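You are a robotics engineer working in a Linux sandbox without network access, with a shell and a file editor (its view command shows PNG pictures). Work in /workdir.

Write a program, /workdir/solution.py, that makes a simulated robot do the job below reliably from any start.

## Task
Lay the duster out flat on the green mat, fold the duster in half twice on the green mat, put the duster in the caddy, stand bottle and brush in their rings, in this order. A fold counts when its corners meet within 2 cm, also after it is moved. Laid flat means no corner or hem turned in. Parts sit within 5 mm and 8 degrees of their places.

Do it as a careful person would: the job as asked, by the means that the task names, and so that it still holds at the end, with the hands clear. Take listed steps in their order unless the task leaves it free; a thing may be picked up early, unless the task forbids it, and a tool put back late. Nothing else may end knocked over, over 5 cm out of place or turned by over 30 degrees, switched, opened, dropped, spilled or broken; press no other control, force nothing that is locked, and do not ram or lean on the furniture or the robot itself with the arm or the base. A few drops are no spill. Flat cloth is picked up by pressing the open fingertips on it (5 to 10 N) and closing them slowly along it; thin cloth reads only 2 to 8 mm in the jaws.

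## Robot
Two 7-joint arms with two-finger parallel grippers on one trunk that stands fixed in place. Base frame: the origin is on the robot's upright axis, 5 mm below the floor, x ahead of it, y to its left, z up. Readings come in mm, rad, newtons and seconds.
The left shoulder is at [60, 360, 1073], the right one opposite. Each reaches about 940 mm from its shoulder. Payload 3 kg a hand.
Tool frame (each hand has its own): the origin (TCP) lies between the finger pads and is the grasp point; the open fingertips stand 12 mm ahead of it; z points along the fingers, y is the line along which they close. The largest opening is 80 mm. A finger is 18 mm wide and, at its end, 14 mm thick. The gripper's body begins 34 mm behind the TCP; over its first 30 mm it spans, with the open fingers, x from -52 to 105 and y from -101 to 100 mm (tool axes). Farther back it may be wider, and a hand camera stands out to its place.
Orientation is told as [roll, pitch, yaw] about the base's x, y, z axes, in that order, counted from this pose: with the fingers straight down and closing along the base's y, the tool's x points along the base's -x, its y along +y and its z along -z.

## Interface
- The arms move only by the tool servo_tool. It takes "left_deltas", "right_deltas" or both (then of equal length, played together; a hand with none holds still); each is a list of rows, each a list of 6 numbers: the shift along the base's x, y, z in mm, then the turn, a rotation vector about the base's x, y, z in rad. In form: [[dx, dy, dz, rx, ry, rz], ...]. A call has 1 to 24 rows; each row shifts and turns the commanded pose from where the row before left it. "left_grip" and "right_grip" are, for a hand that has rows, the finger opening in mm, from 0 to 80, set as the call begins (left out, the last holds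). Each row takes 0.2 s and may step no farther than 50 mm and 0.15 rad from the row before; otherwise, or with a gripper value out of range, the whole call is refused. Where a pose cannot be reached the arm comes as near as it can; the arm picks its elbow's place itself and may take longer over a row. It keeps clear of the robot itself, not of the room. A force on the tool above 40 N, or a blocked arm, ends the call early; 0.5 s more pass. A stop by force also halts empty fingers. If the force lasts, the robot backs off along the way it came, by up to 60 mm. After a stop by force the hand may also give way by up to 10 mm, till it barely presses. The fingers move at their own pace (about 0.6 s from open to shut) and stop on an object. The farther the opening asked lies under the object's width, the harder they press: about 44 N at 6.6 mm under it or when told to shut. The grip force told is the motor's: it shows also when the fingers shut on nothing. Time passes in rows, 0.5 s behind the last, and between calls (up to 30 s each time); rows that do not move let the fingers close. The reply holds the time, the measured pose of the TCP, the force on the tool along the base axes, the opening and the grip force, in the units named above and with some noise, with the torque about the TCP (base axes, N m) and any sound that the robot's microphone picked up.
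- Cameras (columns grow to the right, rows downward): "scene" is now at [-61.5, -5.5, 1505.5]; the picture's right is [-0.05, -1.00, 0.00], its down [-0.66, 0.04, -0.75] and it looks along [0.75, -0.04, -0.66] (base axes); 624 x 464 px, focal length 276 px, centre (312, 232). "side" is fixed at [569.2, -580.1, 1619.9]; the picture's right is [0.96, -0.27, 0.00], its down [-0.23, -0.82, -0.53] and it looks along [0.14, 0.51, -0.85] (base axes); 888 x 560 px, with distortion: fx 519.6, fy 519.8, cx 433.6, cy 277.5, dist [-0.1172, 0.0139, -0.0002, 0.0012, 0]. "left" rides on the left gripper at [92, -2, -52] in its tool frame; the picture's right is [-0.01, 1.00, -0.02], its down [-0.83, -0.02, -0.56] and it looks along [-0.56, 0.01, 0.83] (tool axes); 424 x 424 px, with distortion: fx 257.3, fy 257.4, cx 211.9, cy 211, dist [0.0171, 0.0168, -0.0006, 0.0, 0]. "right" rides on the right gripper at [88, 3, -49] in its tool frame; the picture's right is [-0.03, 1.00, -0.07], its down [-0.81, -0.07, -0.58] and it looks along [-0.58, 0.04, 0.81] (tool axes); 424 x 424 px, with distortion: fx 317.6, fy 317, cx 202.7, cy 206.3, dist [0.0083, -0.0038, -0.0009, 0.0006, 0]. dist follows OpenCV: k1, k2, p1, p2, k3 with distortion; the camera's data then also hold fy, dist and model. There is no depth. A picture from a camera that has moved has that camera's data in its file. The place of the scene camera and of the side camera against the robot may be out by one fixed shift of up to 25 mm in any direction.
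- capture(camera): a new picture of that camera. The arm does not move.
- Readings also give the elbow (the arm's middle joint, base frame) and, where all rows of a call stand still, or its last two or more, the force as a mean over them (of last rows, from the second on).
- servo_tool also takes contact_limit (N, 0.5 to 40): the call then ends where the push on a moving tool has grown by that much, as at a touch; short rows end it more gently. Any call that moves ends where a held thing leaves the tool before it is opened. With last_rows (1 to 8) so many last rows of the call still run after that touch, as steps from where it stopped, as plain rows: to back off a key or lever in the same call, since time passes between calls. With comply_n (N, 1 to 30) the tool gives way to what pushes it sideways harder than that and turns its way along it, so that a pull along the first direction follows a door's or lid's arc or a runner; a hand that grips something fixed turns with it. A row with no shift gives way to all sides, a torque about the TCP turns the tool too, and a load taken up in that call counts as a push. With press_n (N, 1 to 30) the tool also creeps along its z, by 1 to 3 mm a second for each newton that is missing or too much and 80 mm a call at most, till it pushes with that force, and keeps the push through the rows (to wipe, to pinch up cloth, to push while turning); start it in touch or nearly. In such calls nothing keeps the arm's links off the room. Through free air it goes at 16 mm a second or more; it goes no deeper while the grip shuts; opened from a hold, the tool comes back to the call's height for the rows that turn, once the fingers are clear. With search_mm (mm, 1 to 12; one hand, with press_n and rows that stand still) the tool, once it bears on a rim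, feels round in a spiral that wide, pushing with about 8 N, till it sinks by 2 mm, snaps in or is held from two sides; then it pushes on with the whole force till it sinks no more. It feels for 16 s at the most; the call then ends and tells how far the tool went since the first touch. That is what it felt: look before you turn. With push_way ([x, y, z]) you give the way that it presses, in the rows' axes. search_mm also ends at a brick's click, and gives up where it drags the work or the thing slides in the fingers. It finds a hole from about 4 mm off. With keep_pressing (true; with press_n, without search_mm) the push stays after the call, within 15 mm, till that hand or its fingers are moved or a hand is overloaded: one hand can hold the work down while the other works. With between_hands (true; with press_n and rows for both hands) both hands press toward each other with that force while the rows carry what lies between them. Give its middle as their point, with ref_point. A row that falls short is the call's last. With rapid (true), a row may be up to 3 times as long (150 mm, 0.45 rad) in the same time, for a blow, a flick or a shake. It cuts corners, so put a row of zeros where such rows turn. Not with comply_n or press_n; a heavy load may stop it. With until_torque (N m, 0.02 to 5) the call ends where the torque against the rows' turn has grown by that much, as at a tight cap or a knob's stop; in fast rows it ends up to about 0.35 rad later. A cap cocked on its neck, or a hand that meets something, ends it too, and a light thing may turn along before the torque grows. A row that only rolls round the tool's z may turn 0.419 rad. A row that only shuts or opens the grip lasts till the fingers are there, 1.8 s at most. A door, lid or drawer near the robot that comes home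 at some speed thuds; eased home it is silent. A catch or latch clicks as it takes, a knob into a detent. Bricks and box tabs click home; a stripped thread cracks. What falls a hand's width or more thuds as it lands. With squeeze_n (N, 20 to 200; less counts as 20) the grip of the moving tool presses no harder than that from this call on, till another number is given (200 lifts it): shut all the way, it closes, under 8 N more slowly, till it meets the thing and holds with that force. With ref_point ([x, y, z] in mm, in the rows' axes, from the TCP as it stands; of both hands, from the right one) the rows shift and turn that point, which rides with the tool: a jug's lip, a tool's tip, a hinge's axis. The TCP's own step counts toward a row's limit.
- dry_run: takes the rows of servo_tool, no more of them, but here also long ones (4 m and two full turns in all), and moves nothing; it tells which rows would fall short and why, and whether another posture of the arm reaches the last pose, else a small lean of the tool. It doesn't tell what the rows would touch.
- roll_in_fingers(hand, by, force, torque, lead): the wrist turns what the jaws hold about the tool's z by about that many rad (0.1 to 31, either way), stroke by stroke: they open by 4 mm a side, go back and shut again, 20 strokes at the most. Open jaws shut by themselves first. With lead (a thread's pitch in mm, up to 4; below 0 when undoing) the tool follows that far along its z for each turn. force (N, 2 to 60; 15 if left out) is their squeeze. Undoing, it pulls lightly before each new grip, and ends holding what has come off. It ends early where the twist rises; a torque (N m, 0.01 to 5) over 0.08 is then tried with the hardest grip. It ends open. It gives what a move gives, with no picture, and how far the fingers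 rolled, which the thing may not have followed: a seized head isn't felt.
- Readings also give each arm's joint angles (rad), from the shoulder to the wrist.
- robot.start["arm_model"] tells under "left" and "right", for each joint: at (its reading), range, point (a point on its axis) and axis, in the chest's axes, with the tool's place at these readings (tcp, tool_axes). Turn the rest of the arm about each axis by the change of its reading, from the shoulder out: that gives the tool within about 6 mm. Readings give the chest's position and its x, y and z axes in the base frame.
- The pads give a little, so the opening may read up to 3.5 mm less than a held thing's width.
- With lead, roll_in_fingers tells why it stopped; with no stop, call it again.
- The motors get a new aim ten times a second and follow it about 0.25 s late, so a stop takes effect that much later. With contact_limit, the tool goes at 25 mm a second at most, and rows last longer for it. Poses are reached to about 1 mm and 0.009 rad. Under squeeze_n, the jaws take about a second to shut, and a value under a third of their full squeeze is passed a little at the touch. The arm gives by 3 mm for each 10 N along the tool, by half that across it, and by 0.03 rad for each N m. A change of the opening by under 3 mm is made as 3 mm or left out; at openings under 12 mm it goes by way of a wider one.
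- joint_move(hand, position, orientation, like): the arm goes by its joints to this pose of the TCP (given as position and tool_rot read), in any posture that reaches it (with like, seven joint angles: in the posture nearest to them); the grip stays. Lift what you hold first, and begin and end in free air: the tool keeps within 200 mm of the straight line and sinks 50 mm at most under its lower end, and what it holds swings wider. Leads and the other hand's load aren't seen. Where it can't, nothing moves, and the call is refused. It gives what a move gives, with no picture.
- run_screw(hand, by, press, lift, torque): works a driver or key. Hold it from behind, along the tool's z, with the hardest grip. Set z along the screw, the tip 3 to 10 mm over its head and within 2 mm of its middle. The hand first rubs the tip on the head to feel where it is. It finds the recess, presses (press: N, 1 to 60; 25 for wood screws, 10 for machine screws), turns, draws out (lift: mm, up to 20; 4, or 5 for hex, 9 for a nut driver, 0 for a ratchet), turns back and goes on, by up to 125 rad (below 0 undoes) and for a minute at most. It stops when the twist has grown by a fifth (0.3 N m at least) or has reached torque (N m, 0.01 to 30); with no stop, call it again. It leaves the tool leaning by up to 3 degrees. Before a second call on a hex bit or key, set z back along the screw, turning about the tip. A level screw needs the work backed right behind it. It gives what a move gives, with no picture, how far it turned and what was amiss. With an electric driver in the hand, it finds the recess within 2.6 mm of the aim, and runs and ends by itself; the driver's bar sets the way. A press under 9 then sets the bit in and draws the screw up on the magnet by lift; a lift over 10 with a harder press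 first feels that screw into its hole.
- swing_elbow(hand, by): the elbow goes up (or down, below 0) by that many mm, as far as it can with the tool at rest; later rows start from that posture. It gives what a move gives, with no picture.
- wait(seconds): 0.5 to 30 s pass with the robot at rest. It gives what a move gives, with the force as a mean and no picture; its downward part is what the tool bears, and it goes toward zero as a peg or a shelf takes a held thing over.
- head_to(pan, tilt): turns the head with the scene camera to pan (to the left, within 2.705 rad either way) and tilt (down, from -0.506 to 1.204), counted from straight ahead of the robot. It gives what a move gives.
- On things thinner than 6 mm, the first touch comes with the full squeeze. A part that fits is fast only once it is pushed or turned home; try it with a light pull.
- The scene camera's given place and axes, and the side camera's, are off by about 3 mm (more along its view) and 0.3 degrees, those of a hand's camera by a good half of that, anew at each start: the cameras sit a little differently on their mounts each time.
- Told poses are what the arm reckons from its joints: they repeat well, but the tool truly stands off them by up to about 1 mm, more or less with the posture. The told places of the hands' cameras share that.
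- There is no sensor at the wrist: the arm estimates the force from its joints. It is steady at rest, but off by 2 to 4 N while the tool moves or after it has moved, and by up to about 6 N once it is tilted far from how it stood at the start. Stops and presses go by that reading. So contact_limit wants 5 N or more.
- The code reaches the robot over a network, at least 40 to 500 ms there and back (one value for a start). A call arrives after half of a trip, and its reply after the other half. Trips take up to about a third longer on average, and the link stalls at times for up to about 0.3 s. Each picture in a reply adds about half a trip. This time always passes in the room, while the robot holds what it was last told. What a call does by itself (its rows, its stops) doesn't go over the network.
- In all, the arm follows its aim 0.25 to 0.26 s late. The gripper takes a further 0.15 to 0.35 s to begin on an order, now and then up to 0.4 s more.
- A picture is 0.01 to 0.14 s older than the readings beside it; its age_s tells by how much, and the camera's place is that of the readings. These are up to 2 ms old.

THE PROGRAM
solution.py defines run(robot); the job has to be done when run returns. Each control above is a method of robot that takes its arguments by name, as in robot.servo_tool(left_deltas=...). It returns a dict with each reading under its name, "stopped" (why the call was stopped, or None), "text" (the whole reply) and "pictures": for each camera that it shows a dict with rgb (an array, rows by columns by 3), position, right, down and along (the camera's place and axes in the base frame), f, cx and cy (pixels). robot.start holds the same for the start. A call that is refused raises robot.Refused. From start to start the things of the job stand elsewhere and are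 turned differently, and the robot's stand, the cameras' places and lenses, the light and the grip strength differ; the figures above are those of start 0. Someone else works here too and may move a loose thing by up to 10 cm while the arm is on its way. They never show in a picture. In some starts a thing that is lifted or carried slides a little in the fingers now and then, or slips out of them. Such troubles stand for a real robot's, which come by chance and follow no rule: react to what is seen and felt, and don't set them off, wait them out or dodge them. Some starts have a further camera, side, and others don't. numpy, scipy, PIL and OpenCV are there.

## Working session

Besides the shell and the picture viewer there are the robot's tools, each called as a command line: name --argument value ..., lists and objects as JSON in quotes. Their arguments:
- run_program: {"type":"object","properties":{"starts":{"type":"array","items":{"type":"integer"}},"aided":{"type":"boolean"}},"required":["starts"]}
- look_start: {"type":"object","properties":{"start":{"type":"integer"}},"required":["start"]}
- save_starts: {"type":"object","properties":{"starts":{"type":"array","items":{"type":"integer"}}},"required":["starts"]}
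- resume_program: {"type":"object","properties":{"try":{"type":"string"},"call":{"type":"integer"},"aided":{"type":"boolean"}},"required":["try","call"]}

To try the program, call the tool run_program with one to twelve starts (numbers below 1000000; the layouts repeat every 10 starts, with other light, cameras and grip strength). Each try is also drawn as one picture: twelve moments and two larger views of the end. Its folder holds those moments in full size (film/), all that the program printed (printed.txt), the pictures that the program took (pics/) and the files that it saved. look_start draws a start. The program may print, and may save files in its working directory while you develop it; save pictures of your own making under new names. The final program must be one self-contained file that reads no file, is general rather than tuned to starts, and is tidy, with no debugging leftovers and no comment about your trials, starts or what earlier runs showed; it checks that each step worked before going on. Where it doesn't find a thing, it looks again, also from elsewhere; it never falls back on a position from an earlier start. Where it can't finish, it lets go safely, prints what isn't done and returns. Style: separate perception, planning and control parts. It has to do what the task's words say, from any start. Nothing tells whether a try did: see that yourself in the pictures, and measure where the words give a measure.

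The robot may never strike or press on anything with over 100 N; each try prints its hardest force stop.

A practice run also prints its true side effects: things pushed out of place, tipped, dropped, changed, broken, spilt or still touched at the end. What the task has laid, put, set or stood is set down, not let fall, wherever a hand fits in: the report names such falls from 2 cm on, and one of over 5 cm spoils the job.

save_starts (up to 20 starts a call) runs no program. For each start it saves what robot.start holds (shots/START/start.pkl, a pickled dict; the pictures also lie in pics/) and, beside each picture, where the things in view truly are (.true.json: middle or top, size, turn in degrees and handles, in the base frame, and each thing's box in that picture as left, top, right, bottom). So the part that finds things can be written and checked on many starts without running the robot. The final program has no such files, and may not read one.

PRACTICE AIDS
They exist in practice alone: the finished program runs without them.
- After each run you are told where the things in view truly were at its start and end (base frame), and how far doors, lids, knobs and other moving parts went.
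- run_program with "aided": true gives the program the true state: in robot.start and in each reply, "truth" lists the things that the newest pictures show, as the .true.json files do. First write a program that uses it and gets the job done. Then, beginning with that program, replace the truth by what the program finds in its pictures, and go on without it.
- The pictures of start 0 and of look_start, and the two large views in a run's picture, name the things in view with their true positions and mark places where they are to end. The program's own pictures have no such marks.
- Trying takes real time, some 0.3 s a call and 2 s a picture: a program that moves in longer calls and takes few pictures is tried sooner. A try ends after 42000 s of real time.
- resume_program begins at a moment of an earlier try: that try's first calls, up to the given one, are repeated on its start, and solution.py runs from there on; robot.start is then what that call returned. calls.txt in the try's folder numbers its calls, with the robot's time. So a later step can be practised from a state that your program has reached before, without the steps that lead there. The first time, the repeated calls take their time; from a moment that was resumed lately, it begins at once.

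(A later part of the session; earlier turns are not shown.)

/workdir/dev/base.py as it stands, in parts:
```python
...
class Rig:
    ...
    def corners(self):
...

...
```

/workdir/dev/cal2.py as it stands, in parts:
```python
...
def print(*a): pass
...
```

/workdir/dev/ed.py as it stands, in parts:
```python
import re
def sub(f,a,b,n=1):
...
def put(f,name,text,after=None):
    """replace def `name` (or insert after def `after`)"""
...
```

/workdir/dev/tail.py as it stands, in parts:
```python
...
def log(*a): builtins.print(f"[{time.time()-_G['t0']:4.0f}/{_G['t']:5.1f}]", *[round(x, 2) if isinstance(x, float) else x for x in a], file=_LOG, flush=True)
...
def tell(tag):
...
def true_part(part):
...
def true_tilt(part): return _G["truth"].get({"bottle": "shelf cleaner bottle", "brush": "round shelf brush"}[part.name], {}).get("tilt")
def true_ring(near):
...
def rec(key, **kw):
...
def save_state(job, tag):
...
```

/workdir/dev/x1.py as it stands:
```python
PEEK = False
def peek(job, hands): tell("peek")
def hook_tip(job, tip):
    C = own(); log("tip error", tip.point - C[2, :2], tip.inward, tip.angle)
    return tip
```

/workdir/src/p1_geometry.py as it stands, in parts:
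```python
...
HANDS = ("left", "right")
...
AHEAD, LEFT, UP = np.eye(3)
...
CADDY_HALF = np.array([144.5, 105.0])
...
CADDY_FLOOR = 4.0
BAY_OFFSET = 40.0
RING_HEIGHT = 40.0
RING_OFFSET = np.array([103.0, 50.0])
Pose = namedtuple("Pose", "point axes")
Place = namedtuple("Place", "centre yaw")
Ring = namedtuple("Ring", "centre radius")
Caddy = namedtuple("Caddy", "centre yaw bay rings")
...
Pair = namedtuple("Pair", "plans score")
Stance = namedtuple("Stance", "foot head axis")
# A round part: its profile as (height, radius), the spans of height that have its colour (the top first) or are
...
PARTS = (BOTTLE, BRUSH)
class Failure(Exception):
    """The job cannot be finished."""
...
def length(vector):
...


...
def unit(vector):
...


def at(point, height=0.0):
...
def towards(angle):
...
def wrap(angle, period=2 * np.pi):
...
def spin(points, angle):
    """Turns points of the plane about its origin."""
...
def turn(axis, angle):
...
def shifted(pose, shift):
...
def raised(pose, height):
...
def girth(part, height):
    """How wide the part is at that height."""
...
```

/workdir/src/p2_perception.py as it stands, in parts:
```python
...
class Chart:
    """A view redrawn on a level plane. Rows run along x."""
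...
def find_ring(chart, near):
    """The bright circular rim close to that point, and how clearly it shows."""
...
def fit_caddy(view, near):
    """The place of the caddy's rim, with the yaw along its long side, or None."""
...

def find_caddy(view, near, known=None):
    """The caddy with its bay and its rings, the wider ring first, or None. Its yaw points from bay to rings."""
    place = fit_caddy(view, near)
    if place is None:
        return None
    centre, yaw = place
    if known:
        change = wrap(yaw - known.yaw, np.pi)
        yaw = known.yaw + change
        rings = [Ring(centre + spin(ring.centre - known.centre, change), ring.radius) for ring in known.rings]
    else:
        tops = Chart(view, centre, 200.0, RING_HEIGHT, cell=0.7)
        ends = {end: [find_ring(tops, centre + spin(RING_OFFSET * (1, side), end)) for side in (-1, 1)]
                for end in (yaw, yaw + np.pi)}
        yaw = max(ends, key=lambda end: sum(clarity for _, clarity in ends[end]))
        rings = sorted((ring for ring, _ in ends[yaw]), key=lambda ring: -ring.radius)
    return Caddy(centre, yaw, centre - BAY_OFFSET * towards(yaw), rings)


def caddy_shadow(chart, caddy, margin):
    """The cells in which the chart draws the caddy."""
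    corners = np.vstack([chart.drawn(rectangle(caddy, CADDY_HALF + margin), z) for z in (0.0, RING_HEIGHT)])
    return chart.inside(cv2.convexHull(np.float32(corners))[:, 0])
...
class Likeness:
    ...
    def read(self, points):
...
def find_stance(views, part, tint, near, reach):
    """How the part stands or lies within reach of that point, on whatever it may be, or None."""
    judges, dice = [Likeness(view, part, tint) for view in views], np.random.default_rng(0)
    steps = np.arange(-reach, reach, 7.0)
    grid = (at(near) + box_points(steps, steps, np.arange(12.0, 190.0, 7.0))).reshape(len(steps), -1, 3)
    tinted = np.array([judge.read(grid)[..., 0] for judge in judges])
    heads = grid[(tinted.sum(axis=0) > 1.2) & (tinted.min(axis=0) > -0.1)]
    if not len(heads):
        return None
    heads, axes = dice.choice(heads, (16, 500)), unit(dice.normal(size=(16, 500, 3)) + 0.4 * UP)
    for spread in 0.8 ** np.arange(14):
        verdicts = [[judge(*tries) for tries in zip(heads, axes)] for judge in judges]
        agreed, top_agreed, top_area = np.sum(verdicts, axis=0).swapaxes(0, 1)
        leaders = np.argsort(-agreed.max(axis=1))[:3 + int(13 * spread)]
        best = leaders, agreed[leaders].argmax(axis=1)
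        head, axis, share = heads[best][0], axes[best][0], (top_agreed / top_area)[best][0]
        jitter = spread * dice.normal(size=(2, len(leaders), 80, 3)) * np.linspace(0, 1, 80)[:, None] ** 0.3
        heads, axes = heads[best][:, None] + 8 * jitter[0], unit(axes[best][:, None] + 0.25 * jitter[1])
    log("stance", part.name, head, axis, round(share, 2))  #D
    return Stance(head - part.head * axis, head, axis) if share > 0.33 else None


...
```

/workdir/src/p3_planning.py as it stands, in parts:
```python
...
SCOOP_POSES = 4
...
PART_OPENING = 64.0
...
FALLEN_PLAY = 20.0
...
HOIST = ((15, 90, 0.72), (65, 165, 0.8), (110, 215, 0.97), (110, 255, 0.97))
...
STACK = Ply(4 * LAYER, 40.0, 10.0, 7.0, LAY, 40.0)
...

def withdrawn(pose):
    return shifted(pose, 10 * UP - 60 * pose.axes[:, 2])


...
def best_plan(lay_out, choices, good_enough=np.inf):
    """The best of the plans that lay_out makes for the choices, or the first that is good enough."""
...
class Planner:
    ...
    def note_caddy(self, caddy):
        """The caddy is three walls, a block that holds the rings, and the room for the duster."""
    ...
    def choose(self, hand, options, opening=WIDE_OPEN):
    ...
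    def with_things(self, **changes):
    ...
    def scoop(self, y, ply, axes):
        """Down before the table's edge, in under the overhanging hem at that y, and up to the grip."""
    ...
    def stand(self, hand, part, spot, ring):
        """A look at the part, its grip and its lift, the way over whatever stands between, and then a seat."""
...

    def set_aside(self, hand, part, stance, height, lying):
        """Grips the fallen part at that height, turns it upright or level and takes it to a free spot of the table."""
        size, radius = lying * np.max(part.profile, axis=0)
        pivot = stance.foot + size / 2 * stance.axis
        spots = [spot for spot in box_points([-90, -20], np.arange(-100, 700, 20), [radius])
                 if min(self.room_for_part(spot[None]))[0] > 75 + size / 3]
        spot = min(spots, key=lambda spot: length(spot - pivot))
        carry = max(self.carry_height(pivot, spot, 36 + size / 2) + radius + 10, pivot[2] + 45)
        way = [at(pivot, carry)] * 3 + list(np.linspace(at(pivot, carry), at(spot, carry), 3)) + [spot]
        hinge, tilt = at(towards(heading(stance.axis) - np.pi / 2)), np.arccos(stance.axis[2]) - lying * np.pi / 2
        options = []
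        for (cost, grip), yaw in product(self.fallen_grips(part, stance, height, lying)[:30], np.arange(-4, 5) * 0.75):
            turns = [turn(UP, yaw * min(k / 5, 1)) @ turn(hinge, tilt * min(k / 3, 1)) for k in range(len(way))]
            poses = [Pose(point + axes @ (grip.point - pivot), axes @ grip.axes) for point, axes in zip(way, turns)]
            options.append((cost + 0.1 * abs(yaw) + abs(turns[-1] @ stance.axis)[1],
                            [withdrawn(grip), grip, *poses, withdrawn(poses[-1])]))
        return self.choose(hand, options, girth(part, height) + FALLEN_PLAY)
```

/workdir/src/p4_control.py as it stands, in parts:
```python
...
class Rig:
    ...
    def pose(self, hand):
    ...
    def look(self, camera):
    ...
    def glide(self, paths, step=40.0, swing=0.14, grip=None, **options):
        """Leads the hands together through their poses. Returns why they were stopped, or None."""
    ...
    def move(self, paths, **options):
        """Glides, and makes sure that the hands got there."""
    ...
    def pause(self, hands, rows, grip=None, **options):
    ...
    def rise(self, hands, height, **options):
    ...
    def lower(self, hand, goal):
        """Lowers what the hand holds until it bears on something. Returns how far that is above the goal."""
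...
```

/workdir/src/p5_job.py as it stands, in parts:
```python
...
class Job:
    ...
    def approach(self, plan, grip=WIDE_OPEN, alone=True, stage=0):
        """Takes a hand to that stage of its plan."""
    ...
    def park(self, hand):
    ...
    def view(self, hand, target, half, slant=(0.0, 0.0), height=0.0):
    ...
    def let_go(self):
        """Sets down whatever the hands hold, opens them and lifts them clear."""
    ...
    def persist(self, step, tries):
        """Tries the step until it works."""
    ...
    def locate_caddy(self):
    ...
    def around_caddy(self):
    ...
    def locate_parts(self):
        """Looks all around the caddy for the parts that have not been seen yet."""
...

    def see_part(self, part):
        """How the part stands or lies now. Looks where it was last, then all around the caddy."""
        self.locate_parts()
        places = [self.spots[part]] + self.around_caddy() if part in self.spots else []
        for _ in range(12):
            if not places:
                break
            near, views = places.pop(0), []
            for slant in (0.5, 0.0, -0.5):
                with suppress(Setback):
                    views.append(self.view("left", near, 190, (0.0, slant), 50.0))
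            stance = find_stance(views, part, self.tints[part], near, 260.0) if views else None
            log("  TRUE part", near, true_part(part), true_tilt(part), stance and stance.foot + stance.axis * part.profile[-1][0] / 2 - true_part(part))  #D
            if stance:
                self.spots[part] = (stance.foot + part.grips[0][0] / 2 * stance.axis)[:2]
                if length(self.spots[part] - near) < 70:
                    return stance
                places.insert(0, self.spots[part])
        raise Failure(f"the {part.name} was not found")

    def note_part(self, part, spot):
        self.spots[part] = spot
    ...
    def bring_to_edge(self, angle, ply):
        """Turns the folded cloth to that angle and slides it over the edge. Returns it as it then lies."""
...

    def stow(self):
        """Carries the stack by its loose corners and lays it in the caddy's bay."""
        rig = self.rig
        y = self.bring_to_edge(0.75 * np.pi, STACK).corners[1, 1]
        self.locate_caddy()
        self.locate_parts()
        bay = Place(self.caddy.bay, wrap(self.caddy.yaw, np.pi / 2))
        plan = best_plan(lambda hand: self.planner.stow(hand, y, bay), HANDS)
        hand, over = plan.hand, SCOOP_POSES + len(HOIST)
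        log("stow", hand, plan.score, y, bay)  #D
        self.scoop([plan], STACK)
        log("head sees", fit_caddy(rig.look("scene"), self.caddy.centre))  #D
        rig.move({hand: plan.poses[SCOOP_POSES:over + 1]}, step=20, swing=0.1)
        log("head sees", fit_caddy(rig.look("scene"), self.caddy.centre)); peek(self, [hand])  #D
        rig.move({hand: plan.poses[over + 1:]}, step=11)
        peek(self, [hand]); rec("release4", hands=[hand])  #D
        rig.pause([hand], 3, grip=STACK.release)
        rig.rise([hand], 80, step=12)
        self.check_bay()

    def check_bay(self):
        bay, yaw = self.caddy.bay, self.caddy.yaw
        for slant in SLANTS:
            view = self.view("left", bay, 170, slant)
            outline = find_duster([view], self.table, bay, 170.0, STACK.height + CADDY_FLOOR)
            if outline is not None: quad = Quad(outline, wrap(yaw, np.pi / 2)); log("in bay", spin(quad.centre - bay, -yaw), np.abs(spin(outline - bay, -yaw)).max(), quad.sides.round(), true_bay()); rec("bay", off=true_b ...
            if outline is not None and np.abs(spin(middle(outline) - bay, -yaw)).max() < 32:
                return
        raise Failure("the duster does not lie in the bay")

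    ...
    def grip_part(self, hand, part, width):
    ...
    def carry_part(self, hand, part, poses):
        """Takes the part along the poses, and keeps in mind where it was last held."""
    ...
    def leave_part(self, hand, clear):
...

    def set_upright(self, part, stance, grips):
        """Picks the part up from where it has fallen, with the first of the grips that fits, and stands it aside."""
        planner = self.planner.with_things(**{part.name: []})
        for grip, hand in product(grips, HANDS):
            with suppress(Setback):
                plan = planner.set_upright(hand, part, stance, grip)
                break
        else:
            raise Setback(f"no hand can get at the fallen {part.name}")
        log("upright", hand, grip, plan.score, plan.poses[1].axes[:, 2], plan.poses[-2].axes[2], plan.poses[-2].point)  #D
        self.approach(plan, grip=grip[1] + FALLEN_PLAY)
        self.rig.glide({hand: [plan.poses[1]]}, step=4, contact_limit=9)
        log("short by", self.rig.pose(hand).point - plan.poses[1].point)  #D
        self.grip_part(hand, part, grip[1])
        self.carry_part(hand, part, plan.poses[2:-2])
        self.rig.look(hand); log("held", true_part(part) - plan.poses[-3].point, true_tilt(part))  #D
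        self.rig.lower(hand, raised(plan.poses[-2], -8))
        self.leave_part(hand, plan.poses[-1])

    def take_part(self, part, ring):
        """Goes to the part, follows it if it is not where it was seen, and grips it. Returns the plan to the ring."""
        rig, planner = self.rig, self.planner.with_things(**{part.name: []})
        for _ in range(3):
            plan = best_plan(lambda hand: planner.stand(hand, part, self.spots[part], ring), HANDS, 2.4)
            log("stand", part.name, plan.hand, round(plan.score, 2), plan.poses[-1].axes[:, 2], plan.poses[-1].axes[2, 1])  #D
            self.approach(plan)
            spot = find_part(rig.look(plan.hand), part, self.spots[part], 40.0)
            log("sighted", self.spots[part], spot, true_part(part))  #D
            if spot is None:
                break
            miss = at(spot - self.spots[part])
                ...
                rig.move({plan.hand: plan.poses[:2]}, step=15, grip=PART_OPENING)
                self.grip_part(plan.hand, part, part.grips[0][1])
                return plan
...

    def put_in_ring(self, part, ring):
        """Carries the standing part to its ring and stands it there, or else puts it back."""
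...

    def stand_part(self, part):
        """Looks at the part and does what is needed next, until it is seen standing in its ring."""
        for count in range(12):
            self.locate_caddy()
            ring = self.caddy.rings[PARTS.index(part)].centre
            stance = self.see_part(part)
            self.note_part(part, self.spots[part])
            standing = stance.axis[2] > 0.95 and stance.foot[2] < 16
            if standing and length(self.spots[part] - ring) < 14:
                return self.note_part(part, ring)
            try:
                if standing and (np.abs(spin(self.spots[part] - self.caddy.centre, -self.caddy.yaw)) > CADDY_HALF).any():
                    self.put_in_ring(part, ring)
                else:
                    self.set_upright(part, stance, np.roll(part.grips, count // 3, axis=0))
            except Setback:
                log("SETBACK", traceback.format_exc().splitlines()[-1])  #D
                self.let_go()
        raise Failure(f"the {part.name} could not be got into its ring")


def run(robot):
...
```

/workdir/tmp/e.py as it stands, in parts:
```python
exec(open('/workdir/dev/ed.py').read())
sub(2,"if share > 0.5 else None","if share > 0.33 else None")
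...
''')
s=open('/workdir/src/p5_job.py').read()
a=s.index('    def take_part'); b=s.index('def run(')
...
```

```bash
cd /workdir && python - <<'E'
exec(open('/workdir/dev/ed.py').read())
sub(1,'Stance = namedtuple','Rescue = namedtuple("Rescue", "plan height score")\nStance = namedtuple')
put(3,'x','''
    def rescue(self, part, stance, tried):
        """The best way to set the fallen part aside: upright if it can be, and not by a grip that was tried before."""
        def lay_out(choice):
            hand, lying, height = choice
            plan = self.set_aside(hand, part, stance, height, lying)
            cost = 1.3 * lying + 0.5 * (1 - height / part.head) + 0.6 * tried.count(height)
            return Rescue(plan, height, plan.score - cost)

        return best_plan(lay_out, product(HANDS, (False, True), (part.head, *part.grips)), 1.2)
''',after='set_aside')
put(5,'see_part','''
    def see_part(self, part, ring):
        """How the part stands or lies now. Looks where it was last, then all around the caddy."""
        self.locate_parts()
        places = [self.spots[part]] + self.around_caddy() if part in self.spots else []
        for _ in range(len(places) + 3 * bool(places)):
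            near, views = places.pop(0), []
            for slant in (0.5, 0.0, -0.5):
                with suppress(Setback):
                    views.append(self.view("left", near, 190, (0.0, slant), 50.0))
            stance = find_stance(views, part, self.tints[part], near, 15.0 if length(near - ring) < 8 else 260.0)
            log("  TRUE part", near, true_part(part), true_tilt(part), stance and stance.foot + stance.axis * part.profile[-1][0] / 2 - true_part(part))  #D
            if stance:
                self.note_part(part, (stance.foot + stance.head)[:2] / 2)
                if length(self.spots[part] - near) < 70:
                    return stance
                places.insert(0, self.spots[part])
            if not places:
                break
        raise Failure(f"the {part.name} was not found")
''')
sub(5,"for _ in range(len(places) + 3 * bool(places)):\n            near, views = places.pop(0), []","for _ in range(14):\n            if not places:\n                break\n            near, views = places.pop(0), []")
sub(5,"""                places.insert(0, self.spots[part])
            if not places:
                break
""","""                places.insert(0, self.spots[part])
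""")
sub(2,"""    judges, dice = [""","""    if len(views) < 2:
        return None
    judges, dice = [""")
put(5,'set_upright','''
    def set_aside(self, part, stance, tried):
        """Picks the part up from where it has fallen and sets it down on a free spot."""
        plan, height, _ = self.planner.with_things(**{part.name: []}).rescue(part, stance, tried)
        rig, hand, width = self.rig, plan.hand, girth(part, height)
        log("aside", hand, height, plan.score, plan.poses[1].axes[:, 2], plan.poses[-2].axes[2], plan.poses[-2].point)  #D
        tried.append(height)
        self.approach(plan, grip=width + FALLEN_PLAY)
        rig.glide({hand: [plan.poses[1]]}, step=4, contact_limit=9)
        log("short by", rig.pose(hand).point - plan.poses[1].point)  #D
        self.grip_part(hand, part, width)
        self.carry_part(hand, part, plan.poses[2:-2])
        rig.look(hand); log("held", true_part(part) - plan.poses[-3].point, true_tilt(part))  #D
        rig.lower(hand, raised(plan.poses[-2], -8))
        self.leave_part(hand, plan.poses[-1])
        tried.clear()
''')
sub(5,"part.grips[0][1])","girth(part, part.head))")
put(5,'stand_part','''
    def stand_part(self, part):
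        """Looks at the part and does what is needed next, until it is seen standing in its ring."""
        tried = []
        for _ in range(12):
            self.locate_caddy()
            ring = self.caddy.rings[PARTS.index(part)].centre
            stance = self.see_part(part, ring)
            if length(stance.head - at(ring, CADDY_FLOOR + part.head)) < 15:
                return self.note_part(part, ring)
            try:
                if stands_free(stance, self.caddy):
                    self.put_in_ring(part, ring)
                else:
                    self.set_aside(part, stance, tried)
            except Setback:
                log("SETBACK", traceback.format_exc().splitlines()[-1][20:90])  #D
                self.let_go()
        raise Failure(f"the {part.name} could not be got into its ring")
''')
put(2,'x','''
def stands_free(stance, caddy):
    """Whether the part stands upright on the table, outside the caddy."""
    outside = (np.abs(spin(stance.foot[:2] - caddy.centre, -caddy.yaw)) > CADDY_HALF).any()
    return outside and stance.axis[2] > 0.95 and stance.foot[2] < 16
''',after='find_stance')
# caddy followed by the head camera while the stack is carried
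put(3,'x','''
def carried_over(pose, start, goal):
    """The pose that stands to the goal place as the given one does to the start."""
    axes = turn(UP, goal.yaw - start.yaw)
    return Pose(at(goal.centre) + axes @ (pose.point - at(start.centre)), axes @ pose.axes)
''',after='withdrawn')
s=open('/workdir/src/p5_job.py').read(); print(s[s.index('    def stow'):s.index('    def check_bay')])
E
```

```text
    def stow(self):
        """Carries the stack by its loose corners and lays it in the caddy's bay."""
        rig = self.rig
        y = self.bring_to_edge(0.75 * np.pi, STACK).corners[1, 1]
        self.locate_caddy()
        self.locate_parts()
        bay = Place(self.caddy.bay, wrap(self.caddy.yaw, np.pi / 2))
        plan = best_plan(lambda hand: self.planner.stow(hand, y, bay), HANDS)
        hand, over = plan.hand, SCOOP_POSES + len(HOIST)
        log("stow", hand, plan.score, y, bay)  #D
        self.scoop([plan], STACK)
        log("head sees", fit_caddy(rig.look("scene"), self.caddy.centre))  #D
        rig.move({hand: plan.poses[SCOOP_POSES:over + 1]}, step=20, swing=0.1)
        log("head sees", fit_caddy(rig.look("scene"), self.caddy.centre)); peek(self, [hand])  #D
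        rig.move({hand: plan.poses[over + 1:]}, step=11)
        peek(self, [hand]); rec("release4", hands=[hand])  #D
        rig.pause([hand], 3, grip=STACK.release)
        rig.rise([hand], 80, step=12)
        self.check_bay()
```

```bash
cd /workdir && python - <<'E'
exec(open('/workdir/dev/ed.py').read())
put(2,'find_caddy','''
def find_caddy(view, near, known=None):
    """The caddy with its bay and its rings, the wider ring first, or None. Its yaw points from bay to rings."""
    place = fit_caddy(view, near)
    if place is None:
        return None
    if known:
        return moved_caddy(known, place.centre - known.centre, wrap(place.yaw - known.yaw, np.pi))
    centre, yaw = place
    tops = Chart(view, centre, 200.0, RING_HEIGHT, cell=0.7)
    ends = {end: [find_ring(tops, centre + spin(RING_OFFSET * (1, side), end)) for side in (-1, 1)]
            for end in (yaw, yaw + np.pi)}
    yaw = max(ends, key=lambda end: sum(clarity for _, clarity in ends[end]))
    rings = sorted((ring for ring, _ in ends[yaw]), key=lambda ring: -ring.radius)
    return Caddy(centre, yaw, centre - BAY_OFFSET * towards(yaw), rings)


def moved_caddy(caddy, shift, angle):
    centre, yaw = caddy.centre + shift, caddy.yaw + angle
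    rings = [Ring(centre + spin(ring.centre - caddy.centre, angle), ring.radius) for ring in caddy.rings]
    return Caddy(centre, yaw, centre - BAY_OFFSET * towards(yaw), rings)
''')
put(5,'stow','''
    def stow(self):
        """Carries the stack by its loose corners and lays it in the caddy's bay."""
        rig = self.rig
        y = self.bring_to_edge(0.75 * np.pi, STACK).corners[1, 1]
        self.locate_caddy()
        self.park("left")
        sighted = fit_caddy(rig.look("scene"), self.caddy.centre)
        self.locate_parts()
        bay = Place(self.caddy.bay, wrap(self.caddy.yaw, np.pi / 2))
        plan = best_plan(lambda hand: self.planner.stow(hand, y, bay), HANDS)
        hand, over = plan.hand, SCOOP_POSES + len(HOIST)
        log("stow", hand, plan.score, y, bay)  #D
        self.scoop([plan], STACK)
        rig.move({hand: plan.poses[SCOOP_POSES:over + 1]}, step=20, swing=0.1)
        rig.move({hand: self.follow_caddy(hand, plan.poses[over:], sighted)}, step=11)
        peek(self, [hand]); rec("release4", hands=[hand])  #D
        rig.pause([hand], 3, grip=STACK.release)
        rig.rise([hand], 80, step=12)
        self.check_bay()

    def follow_caddy(self, hand, poses, sighted):
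        """The poses, moved along with the caddy if the head camera no longer sees it where it was sighted."""
        known = self.caddy
        now = fit_caddy(self.rig.look("scene"), known.centre)
        log("head sees", sighted and now and (now.centre - sighted.centre, round(now.yaw - sighted.yaw, 2)))  #D
        if not (sighted and now) or length(now.centre - sighted.centre) < 12:
            return poses
        self.caddy = moved_caddy(known, now.centre - sighted.centre, wrap(now.yaw - sighted.yaw, np.pi))
        self.planner.note_caddy(self.caddy)
        poses = [carried_over(pose, known, self.caddy) for pose in poses]
        return self.planner.choose(hand, [(0, poses)], STACK.release).poses
''')
E
cat > dev/x6.py <<'E'
# after the whole job: take each part out again, let it fall on its way to the ring, and recover
DROPS = 2
def hook_task(job, left):
    if left == 2: save_state(job, "stowed"); _G["homes"] = dict(job.spots)
    if left: return False
    rig = job.rig; tell("JOB DONE"); rec("done")
    for k in range(DROPS):
      for part in PARTS:
        ring = job.caddy.rings[PARTS.index(part)].centre; h = "left"
        try:
            plan = job.planner.with_things(**{part.name: []}).stand(h, part, _G["homes"][part], ring)
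            job.approach(plan, stage=-1); rig.move({h: [plan.poses[-2]]}, step=15, grip=PART_OPENING); job.grip_part(h, part, girth(part, part.head))
            way = plan.poses[-3:1:-1]; run = np.r_[0, np.cumsum(length(np.diff([p.point for p in way], axis=0)))]
            s = _G["rng"].uniform(0.1, 0.95) * run[-1]; n = np.searchsorted(run, s)
            goal = Pose(np.array([np.interp(s, run, c) for c in np.transpose([p.point for p in way])]), way[n].axes)
            rig.move({h: way[:n] + [goal]}, step=22, swing=0.1)
            rig.glide({h: [shifted(goal, 45 * unit(way[n - 1].point - way[n].point))]}, step=16, grip=80)
        except Setback as e: log("DROP SETBACK", str(e)[:80])
        job.note_part(part, rig.pose(h).point[:2]); job.let_go(); log("DROPPED", part.name, job.spots[part])
        try: job.persist(partial(job.stand_part, part), 3); log("RECOVERED", part.name, true_part(part)[:2] - true_ring(ring), true_tilt(part)); tell("duster")
        except Failure as e: log("FAILURE", e); return True
    return False
E
python dev/build.py dev/x1.py dev/x6.py
```

```text
1922 lines
```

run_program --starts '[90,91,92,93,94,95,96,97,98,99]' --aided true

```text
start 90: the program ran to its end; ended at 1032 s after 490 calls; force stops 0; side effects: none; picture: runs/044_start90/film.png
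truly, at the start (base frame, mm): duster middle [757.0, -393.0, 763.0], its own corners [[747.0, -414.0, 747.0], [868.0, -434.0, 748.0], [732.0, -291.0, 749.0], [609.0, -460.0, 749.0]], 36% lying open; green mat top [772.0, -140.0, 745.0], turned -85.0 degrees; caddy top [666.0, 158.0, 749.0], turned -84.0 degrees; caddy middle [706.0, 162.0, 765.0], turned -84.0 degrees; shelf cleaner bottle middle [794.0, 369.0, 816.0], turned -98.0 degrees; round shelf brush middle [667.0, 312.0, 793.0], turned -75.0 degrees
truly, at the end (base frame, mm): duster middle [668.0, 162.0, 760.0], its own corners [[604.0, 74.0, 758.0], [599.0, 84.0, 752.0], [617.0, 85.0, 769.0], [596.0, 85.0, 765.0]], 25% lying open; green mat top [772.0, -140.0, 745.0], turned -85.0 degrees; caddy top [666.0, 158.0, 749.0], turned -84.0 degrees; caddy middle [706.0, 162.0, 765.0], turned -84.0 degrees; shelf cleaner bottle middle [803.0, 223.0, 820.0], turned -100.0 degrees; round shelf brush middle [812.0, 124.0, 797.0], turned -23.0 degrees
truly, parts that move: ceiling light switch turns from -7 (shut) to 7 (open) degrees: 7 at the start, 7 to 7 on the way, 7 at the end; shelf light switch turns from -7 (shut) to 7 (open) degrees: 7 at the start, 7 to 7 on the way, 7 at the end

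start 91: the program ran to its end; ended at 1325 s after 530 calls; force stops 0; side effects: none; picture: runs/044_start91/film.png
truly, at the start (base frame, mm): duster middle [824.0, -272.0, 763.0], its own corners [[815.0, -294.0, 745.0], [937.0, -311.0, 745.0], [765.0, -173.0, 747.0], [689.0, -323.0, 748.0]], 32% lying open; green mat top [754.0, 8.0, 742.0], turned -80.0 degrees; caddy top [721.0, 304.0, 746.0], turned -60.0 degrees; caddy middle [756.0, 324.0, 762.0], turned -60.0 degrees; shelf cleaner bottle middle [732.0, 487.0, 813.0], turned -61.0 degrees; round shelf brush middle [619.0, 444.0, 790.0], turned -88.0 degrees
truly, at the end (base frame, mm): duster middle [721.0, 302.0, 759.0], its own corners [[702.0, 196.0, 756.0], [695.0, 199.0, 749.0], [705.0, 211.0, 767.0], [689.0, 203.0, 763.0]], 24% lying open; green mat top [754.0, 8.0, 742.0], turned -80.0 degrees; caddy top [721.0, 304.0, 746.0], turned -60.0 degrees; caddy middle [756.0, 324.0, 762.0], turned -60.0 degrees; shelf cleaner bottle middle [820.0, 420.0, 817.0], turned 147.0 degrees; round shelf brush middle [869.0, 331.0, 794.0], turned -167.0 degrees

start 92: the program ran to its end; ended at 1094 s after 505 calls; force stops 0; side effects: none; picture: runs/044_start92/film.png
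truly, at the start (base frame, mm): duster middle [795.0, -375.0, 764.0], its own corners [[777.0, -391.0, 747.0], [872.0, -480.0, 748.0], [825.0, -267.0, 749.0], [646.0, -338.0, 750.0]], 34% lying open; green mat top [766.0, -156.0, 745.0], turned -94.0 degrees; caddy top [714.0, 167.0, 749.0], turned -95.0 degrees; caddy middle [754.0, 163.0, 765.0], turned -95.0 degrees; shelf cleaner bottle middle [860.0, 314.0, 816.0], turned -81.0 degrees; round shelf brush middle [728.0, 339.0, 793.0], turned -88.0 degrees
truly, at the end (base frame, mm): duster middle [710.0, 169.0, 762.0], its own corners [[623.0, 103.0, 759.0], [631.0, 101.0, 752.0], [639.0, 92.0, 769.0], [630.0, 93.0, 766.0]], 26% lying open; green mat top [766.0, -156.0, 745.0], turned -94.0 degrees; caddy top [714.0, 167.0, 749.0], turned -95.0 degrees; caddy middle [754.0, 164.0, 765.0], turned -95.0 degrees; shelf cleaner bottle middle [862.0, 205.0, 820.0], turned -31.0 degrees; round shelf brush middle [1152.0, -296.0, 766.0], turned -42.0 degrees; shelf light switch middle [598.0, -751.0, 1148.0], turned to 7.0 degrees (shut -7.0, open 7.0); ceiling light switch middle [625.0, -753.0, 1148.0], turned to 7.0 degrees (shut -7.0, open 7.0)
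truly, parts that move: shelf light switch turns from -7 (shut) to 7 (open) degrees: 7 at the start, 7 to 7 on the way, 7 at the end; ceiling light switch turns from -7 (shut) to 7 (open) degrees: 7 at the start, 7 to 7 on the way, 7 at the end

start 93: the program ran to its end; ended at 660 s after 313 calls; force stops 0; side effects: wj cleaner on the floor; picture: runs/044_start93/film.png
truly, at the start (base frame, mm): duster middle [597.0, -685.0, 766.0], its own corners [[579.0, -695.0, 751.0], [664.0, -781.0, 749.0], [639.0, -544.0, 752.0], [443.0, -654.0, 751.0]], 34% lying open; green mat top [666.0, -400.0, 747.0], turned -98.0 degrees; caddy top [678.0, -126.0, 751.0], turned -76.0 degrees; caddy middle [716.0, -116.0, 767.0], turned -76.0 degrees; shelf cleaner bottle middle [786.0, 93.0, 818.0], turned -71.0 degrees; round shelf brush middle [681.0, 102.0, 795.0], turned -79.0 degrees
truly, at the end (base frame, mm): duster middle [675.0, -120.0, 763.0], its own corners [[619.0, -211.0, 761.0], [620.0, -215.0, 754.0], [630.0, -206.0, 772.0], [618.0, -207.0, 769.0]], 25% lying open; green mat top [666.0, -400.0, 747.0], turned -98.0 degrees; caddy top [678.0, -126.0, 751.0], turned -76.0 degrees; caddy middle [716.0, -116.0, 767.0], turned -76.0 degrees; shelf cleaner bottle middle [351.0, 237.0, 31.0], turned -83.0 degrees; round shelf brush middle [829.0, -141.0, 799.0], turned -97.0 degrees
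truly, parts that move: ceiling light switch turns from -7 (shut) to 7 (open) degrees: 7 at the start, 7 to 7 on the way, 7 at the end; shelf light switch turns from -7 (shut) to 7 (open) degrees: 7 at the start, 7 to 7 on the way, 7 at the end

start 94: the program ran to its end; ended at 1439 s after 584 calls; force stops 0; side effects: none; picture: runs/044_start94/film.png
truly, at the start (base frame, mm): duster middle [687.0, -403.0, 756.0], its own corners [[671.0, -418.0, 742.0], [751.0, -511.0, 742.0], [724.0, -240.0, 744.0], [542.0, -360.0, 743.0]], 42% lying open; green mat top [748.0, -194.0, 739.0], turned -96.0 degrees; caddy top [718.0, 86.0, 743.0], turned -72.0 degrees; caddy middle [756.0, 99.0, 759.0], turned -72.0 degrees; shelf cleaner bottle middle [854.0, 301.0, 810.0], turned -112.0 degrees; round shelf brush middle [746.0, 310.0, 787.0], turned -135.0 degrees; shelf light switch middle [558.0, -782.0, 1142.0], turned to 7.0 degrees (shut -7.0, open 7.0); ceiling light switch middle [584.0, -785.0, 1142.0], turned to 7.0 degrees (shut -7.0, open 7.0)
truly, at the end (base frame, mm): duster middle [720.0, 91.0, 755.0], its own corners [[674.0, -10.0, 753.0], [674.0, -4.0, 746.0], [679.0, 5.0, 765.0], [669.0, -7.0, 761.0]], 27% lying open; green mat top [748.0, -194.0, 739.0], turned -96.0 degrees; caddy top [718.0, 86.0, 743.0], turned -72.0 degrees; caddy middle [756.0, 98.0, 759.0], turned -72.0 degrees; shelf cleaner bottle middle [839.0, 176.0, 814.0], turned -169.0 degrees; round shelf brush middle [708.0, 357.0, 760.0], turned 71.0 degrees; shelf light switch middle [558.0, -782.0, 1142.0], turned to 7.0 degrees (shut -7.0, open 7.0); ceiling light switch middle [584.0, -785.0, 1142.0], turned to 7.0 degrees (shut -7.0, open 7.0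)
truly, parts that move: shelf light switch turns from -7 (shut) to 7 (open) degrees: 7 at the start, 7 to 7 on the way, 7 at the end; ceiling light switch turns from -7 (shut) to 7 (open) degrees: 7 at the start, 7 to 7 on the way, 7 at the end

start 95: the program ran to its end; ended at 1404 s after 651 calls; force stops 0; side effects: none; picture: runs/044_start95/film.png
truly, at the start (base frame, mm): duster middle [831.0, -393.0, 756.0], its own corners [[811.0, -406.0, 739.0], [896.0, -488.0, 739.0], [844.0, -273.0, 741.0], [685.0, -360.0, 741.0]], 33% lying open; green mat top [770.0, -208.0, 736.0], turned -89.0 degrees; caddy top [757.0, 81.0, 740.0], turned -79.0 degrees; caddy middle [796.0, 88.0, 756.0], turned -79.0 degrees; shelf cleaner bottle middle [813.0, 277.0, 807.0], turned -110.0 degrees; round shelf brush middle [689.0, 265.0, 784.0], turned -75.0 degrees
truly, at the end (base frame, mm): duster middle [762.0, 82.0, 753.0], its own corners [[702.0, -8.0, 748.0], [696.0, 1.0, 743.0], [712.0, 7.0, 762.0], [703.0, -1.0, 757.0]], 24% lying open; green mat top [770.0, -208.0, 736.0], turned -89.0 degrees; caddy top [757.0, 81.0, 740.0], turned -79.0 degrees; caddy middle [796.0, 88.0, 756.0], turned -79.0 degrees; shelf cleaner bottle middle [889.0, 157.0, 811.0], turned -154.0 degrees; round shelf brush middle [721.0, 208.0, 784.0], turned -74.0 degrees
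truly, parts that move: ceiling light switch turns from -7 (shut) to 7 (open) degrees: 7 at the start, 7 to 7 on the way, 7 at the end; shelf light switch turns from -7 (shut) to 7 (open) degrees: 7 at the start, 7 to 7 on the way, 7 at the end

start 96: the program ran to its end; ended at 842 s after 371 calls; force stops 0; side effects: wj cleaner on the floor; picture: runs/044_start96/film.png
truly, at the start (base frame, mm): duster middle [766.0, -407.0, 751.0], its own corners [[746.0, -419.0, 734.0], [843.0, -494.0, 734.0], [769.0, -278.0, 735.0], [604.0, -402.0, 736.0]], 34% lying open; green mat top [775.0, -153.0, 731.0], turned -90.0 degrees; caddy top [710.0, 172.0, 735.0], turned -90.0 degrees; caddy middle [750.0, 172.0, 751.0], turned -90.0 degrees; shelf cleaner bottle middle [845.0, 346.0, 802.0], turned -115.0 degrees; round shelf brush middle [703.0, 339.0, 779.0], turned -67.0 degrees
truly, at the end (base frame, mm): duster middle [710.0, 169.0, 748.0], its own corners [[639.0, 85.0, 745.0], [644.0, 91.0, 738.0], [646.0, 99.0, 757.0], [633.0, 96.0, 753.0]], 26% lying open; green mat top [775.0, -153.0, 731.0], turned -90.0 degrees; caddy top [711.0, 172.0, 735.0], turned -90.0 degrees; caddy middle [751.0, 172.0, 751.0], turned -90.0 degrees; shelf cleaner bottle middle [534.0, 608.0, 16.0], turned -74.0 degrees; round shelf brush middle [855.0, 120.0, 783.0], turned -88.0 degrees; shelf light switch middle [650.0, -759.0, 1134.0], turned to 7.0 degrees (shut -7.0, open 7.0)
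truly, parts that move: shelf light switch turns from -7 (shut) to 7 (open) degrees: 7 at the start, 7 to 7 on the way, 7 at the end; ceiling light switch turns from -7 (shut) to 7 (open) degrees: 7 at the start, 7 to 7 on the way, 7 at the end

start 97: the program ran to its end; ended at 1028 s after 469 calls; force stops 0; side effects: wj cleaner on the floor; picture: runs/044_start97/film.png
truly, at the start (base frame, mm): duster middle [817.0, -388.0, 759.0], its own corners [[807.0, -412.0, 742.0], [927.0, -447.0, 742.0], [790.0, -278.0, 744.0], [664.0, -430.0, 744.0]], 35% lying open; green mat top [762.0, -110.0, 740.0], turned -84.0 degrees; caddy top [655.0, 175.0, 743.0], turned -81.0 degrees; caddy middle [694.0, 181.0, 759.0], turned -81.0 degrees; shelf cleaner bottle middle [783.0, 353.0, 810.0], turned -99.0 degrees; round shelf brush middle [634.0, 378.0, 787.0], turned -112.0 degrees
truly, at the end (base frame, mm): duster middle [657.0, 180.0, 758.0], its own corners [[587.0, 100.0, 754.0], [608.0, 89.0, 753.0], [596.0, 98.0, 746.0], [610.0, 99.0, 773.0]], 25% lying open; green mat top [762.0, -110.0, 740.0], turned -84.0 degrees; caddy top [655.0, 175.0, 743.0], turned -81.0 degrees; caddy middle [694.0, 181.0, 759.0], turned -81.0 degrees; shelf cleaner bottle middle [330.0, 889.0, 24.0], turned 104.0 degrees; round shelf brush middle [803.0, 148.0, 791.0], turned 43.0 degrees

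start 98: the program ran to its end; ended at 1038 s after 471 calls; force stops 0; side effects: none; picture: runs/044_start98/film.png
truly, at the start (base frame, mm): duster middle [813.0, -329.0, 762.0], its own corners [[803.0, -354.0, 745.0], [920.0, -368.0, 745.0], [783.0, -220.0, 746.0], [662.0, -387.0, 747.0]], 35% lying open; green mat top [752.0, -72.0, 742.0], turned -85.0 degrees; caddy top [723.0, 235.0, 746.0], turned -83.0 degrees; caddy middle [763.0, 240.0, 762.0], turned -83.0 degrees; shelf cleaner bottle middle [771.0, 434.0, 813.0], turned -61.0 degrees; round shelf brush middle [642.0, 387.0, 790.0], turned -78.0 degrees
truly, at the end (base frame, mm): duster middle [719.0, 232.0, 759.0], its own corners [[647.0, 157.0, 758.0], [652.0, 148.0, 749.0], [662.0, 153.0, 770.0], [653.0, 149.0, 764.0]], 25% lying open; green mat top [752.0, -72.0, 742.0], turned -85.0 degrees; caddy top [723.0, 235.0, 746.0], turned -83.0 degrees; caddy middle [763.0, 240.0, 762.0], turned -83.0 degrees; shelf cleaner bottle middle [857.0, 303.0, 817.0], turned -78.0 degrees; round shelf brush middle [998.0, 53.0, 763.0], turned 69.0 degrees; shelf light switch middle [682.0, -686.0, 1145.0], turned to 7.0 degrees (shut -7.0, open 7.0); ceiling light switch middle [709.0, -684.0, 1145.0], turned to 7.0 degrees (shut -7.0, open 7.0)
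truly, parts that move: shelf light switch turns from -7 (shut) to 7 (open) degrees: 7 at the start, 7 to 7 on the way, 7 at the end; ceiling light switch turns from -7 (shut) to 7 (open) degrees: 7 at the start, 7 to 7 on the way, 7 at the end

start 99: the program ran to its end; ended at 1573 s after 627 calls; force stops 0; side effects: none; picture: runs/044_start99/film.png
truly, at the start (base frame, mm): duster middle [689.0, -484.0, 767.0], its own corners [[679.0, -502.0, 752.0], [801.0, -534.0, 752.0], [644.0, -389.0, 752.0], [542.0, -527.0, 754.0]], 34% lying open; green mat top [719.0, -251.0, 749.0], turned -100.0 degrees; caddy top [740.0, 66.0, 753.0], turned -107.0 degrees; caddy middle [778.0, 54.0, 769.0], turned -107.0 degrees; shelf cleaner bottle middle [866.0, 224.0, 820.0], turned -104.0 degrees; round shelf brush middle [769.0, 231.0, 797.0], turned -86.0 degrees
truly, at the end (base frame, mm): duster middle [735.0, 60.0, 766.0], its own corners [[638.0, 12.0, 769.0], [638.0, 11.0, 756.0], [649.0, 21.0, 778.0], [637.0, 19.0, 776.0]], 26% lying open; green mat top [719.0, -251.0, 749.0], turned -100.0 degrees; caddy top [740.0, 66.0, 753.0], turned -107.0 degrees; caddy middle [779.0, 54.0, 769.0], turned -107.0 degrees; shelf cleaner bottle middle [892.0, 72.0, 824.0], turned -39.0 degrees; round shelf brush middle [862.0, -25.0, 801.0], turned -56.0 degrees
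```

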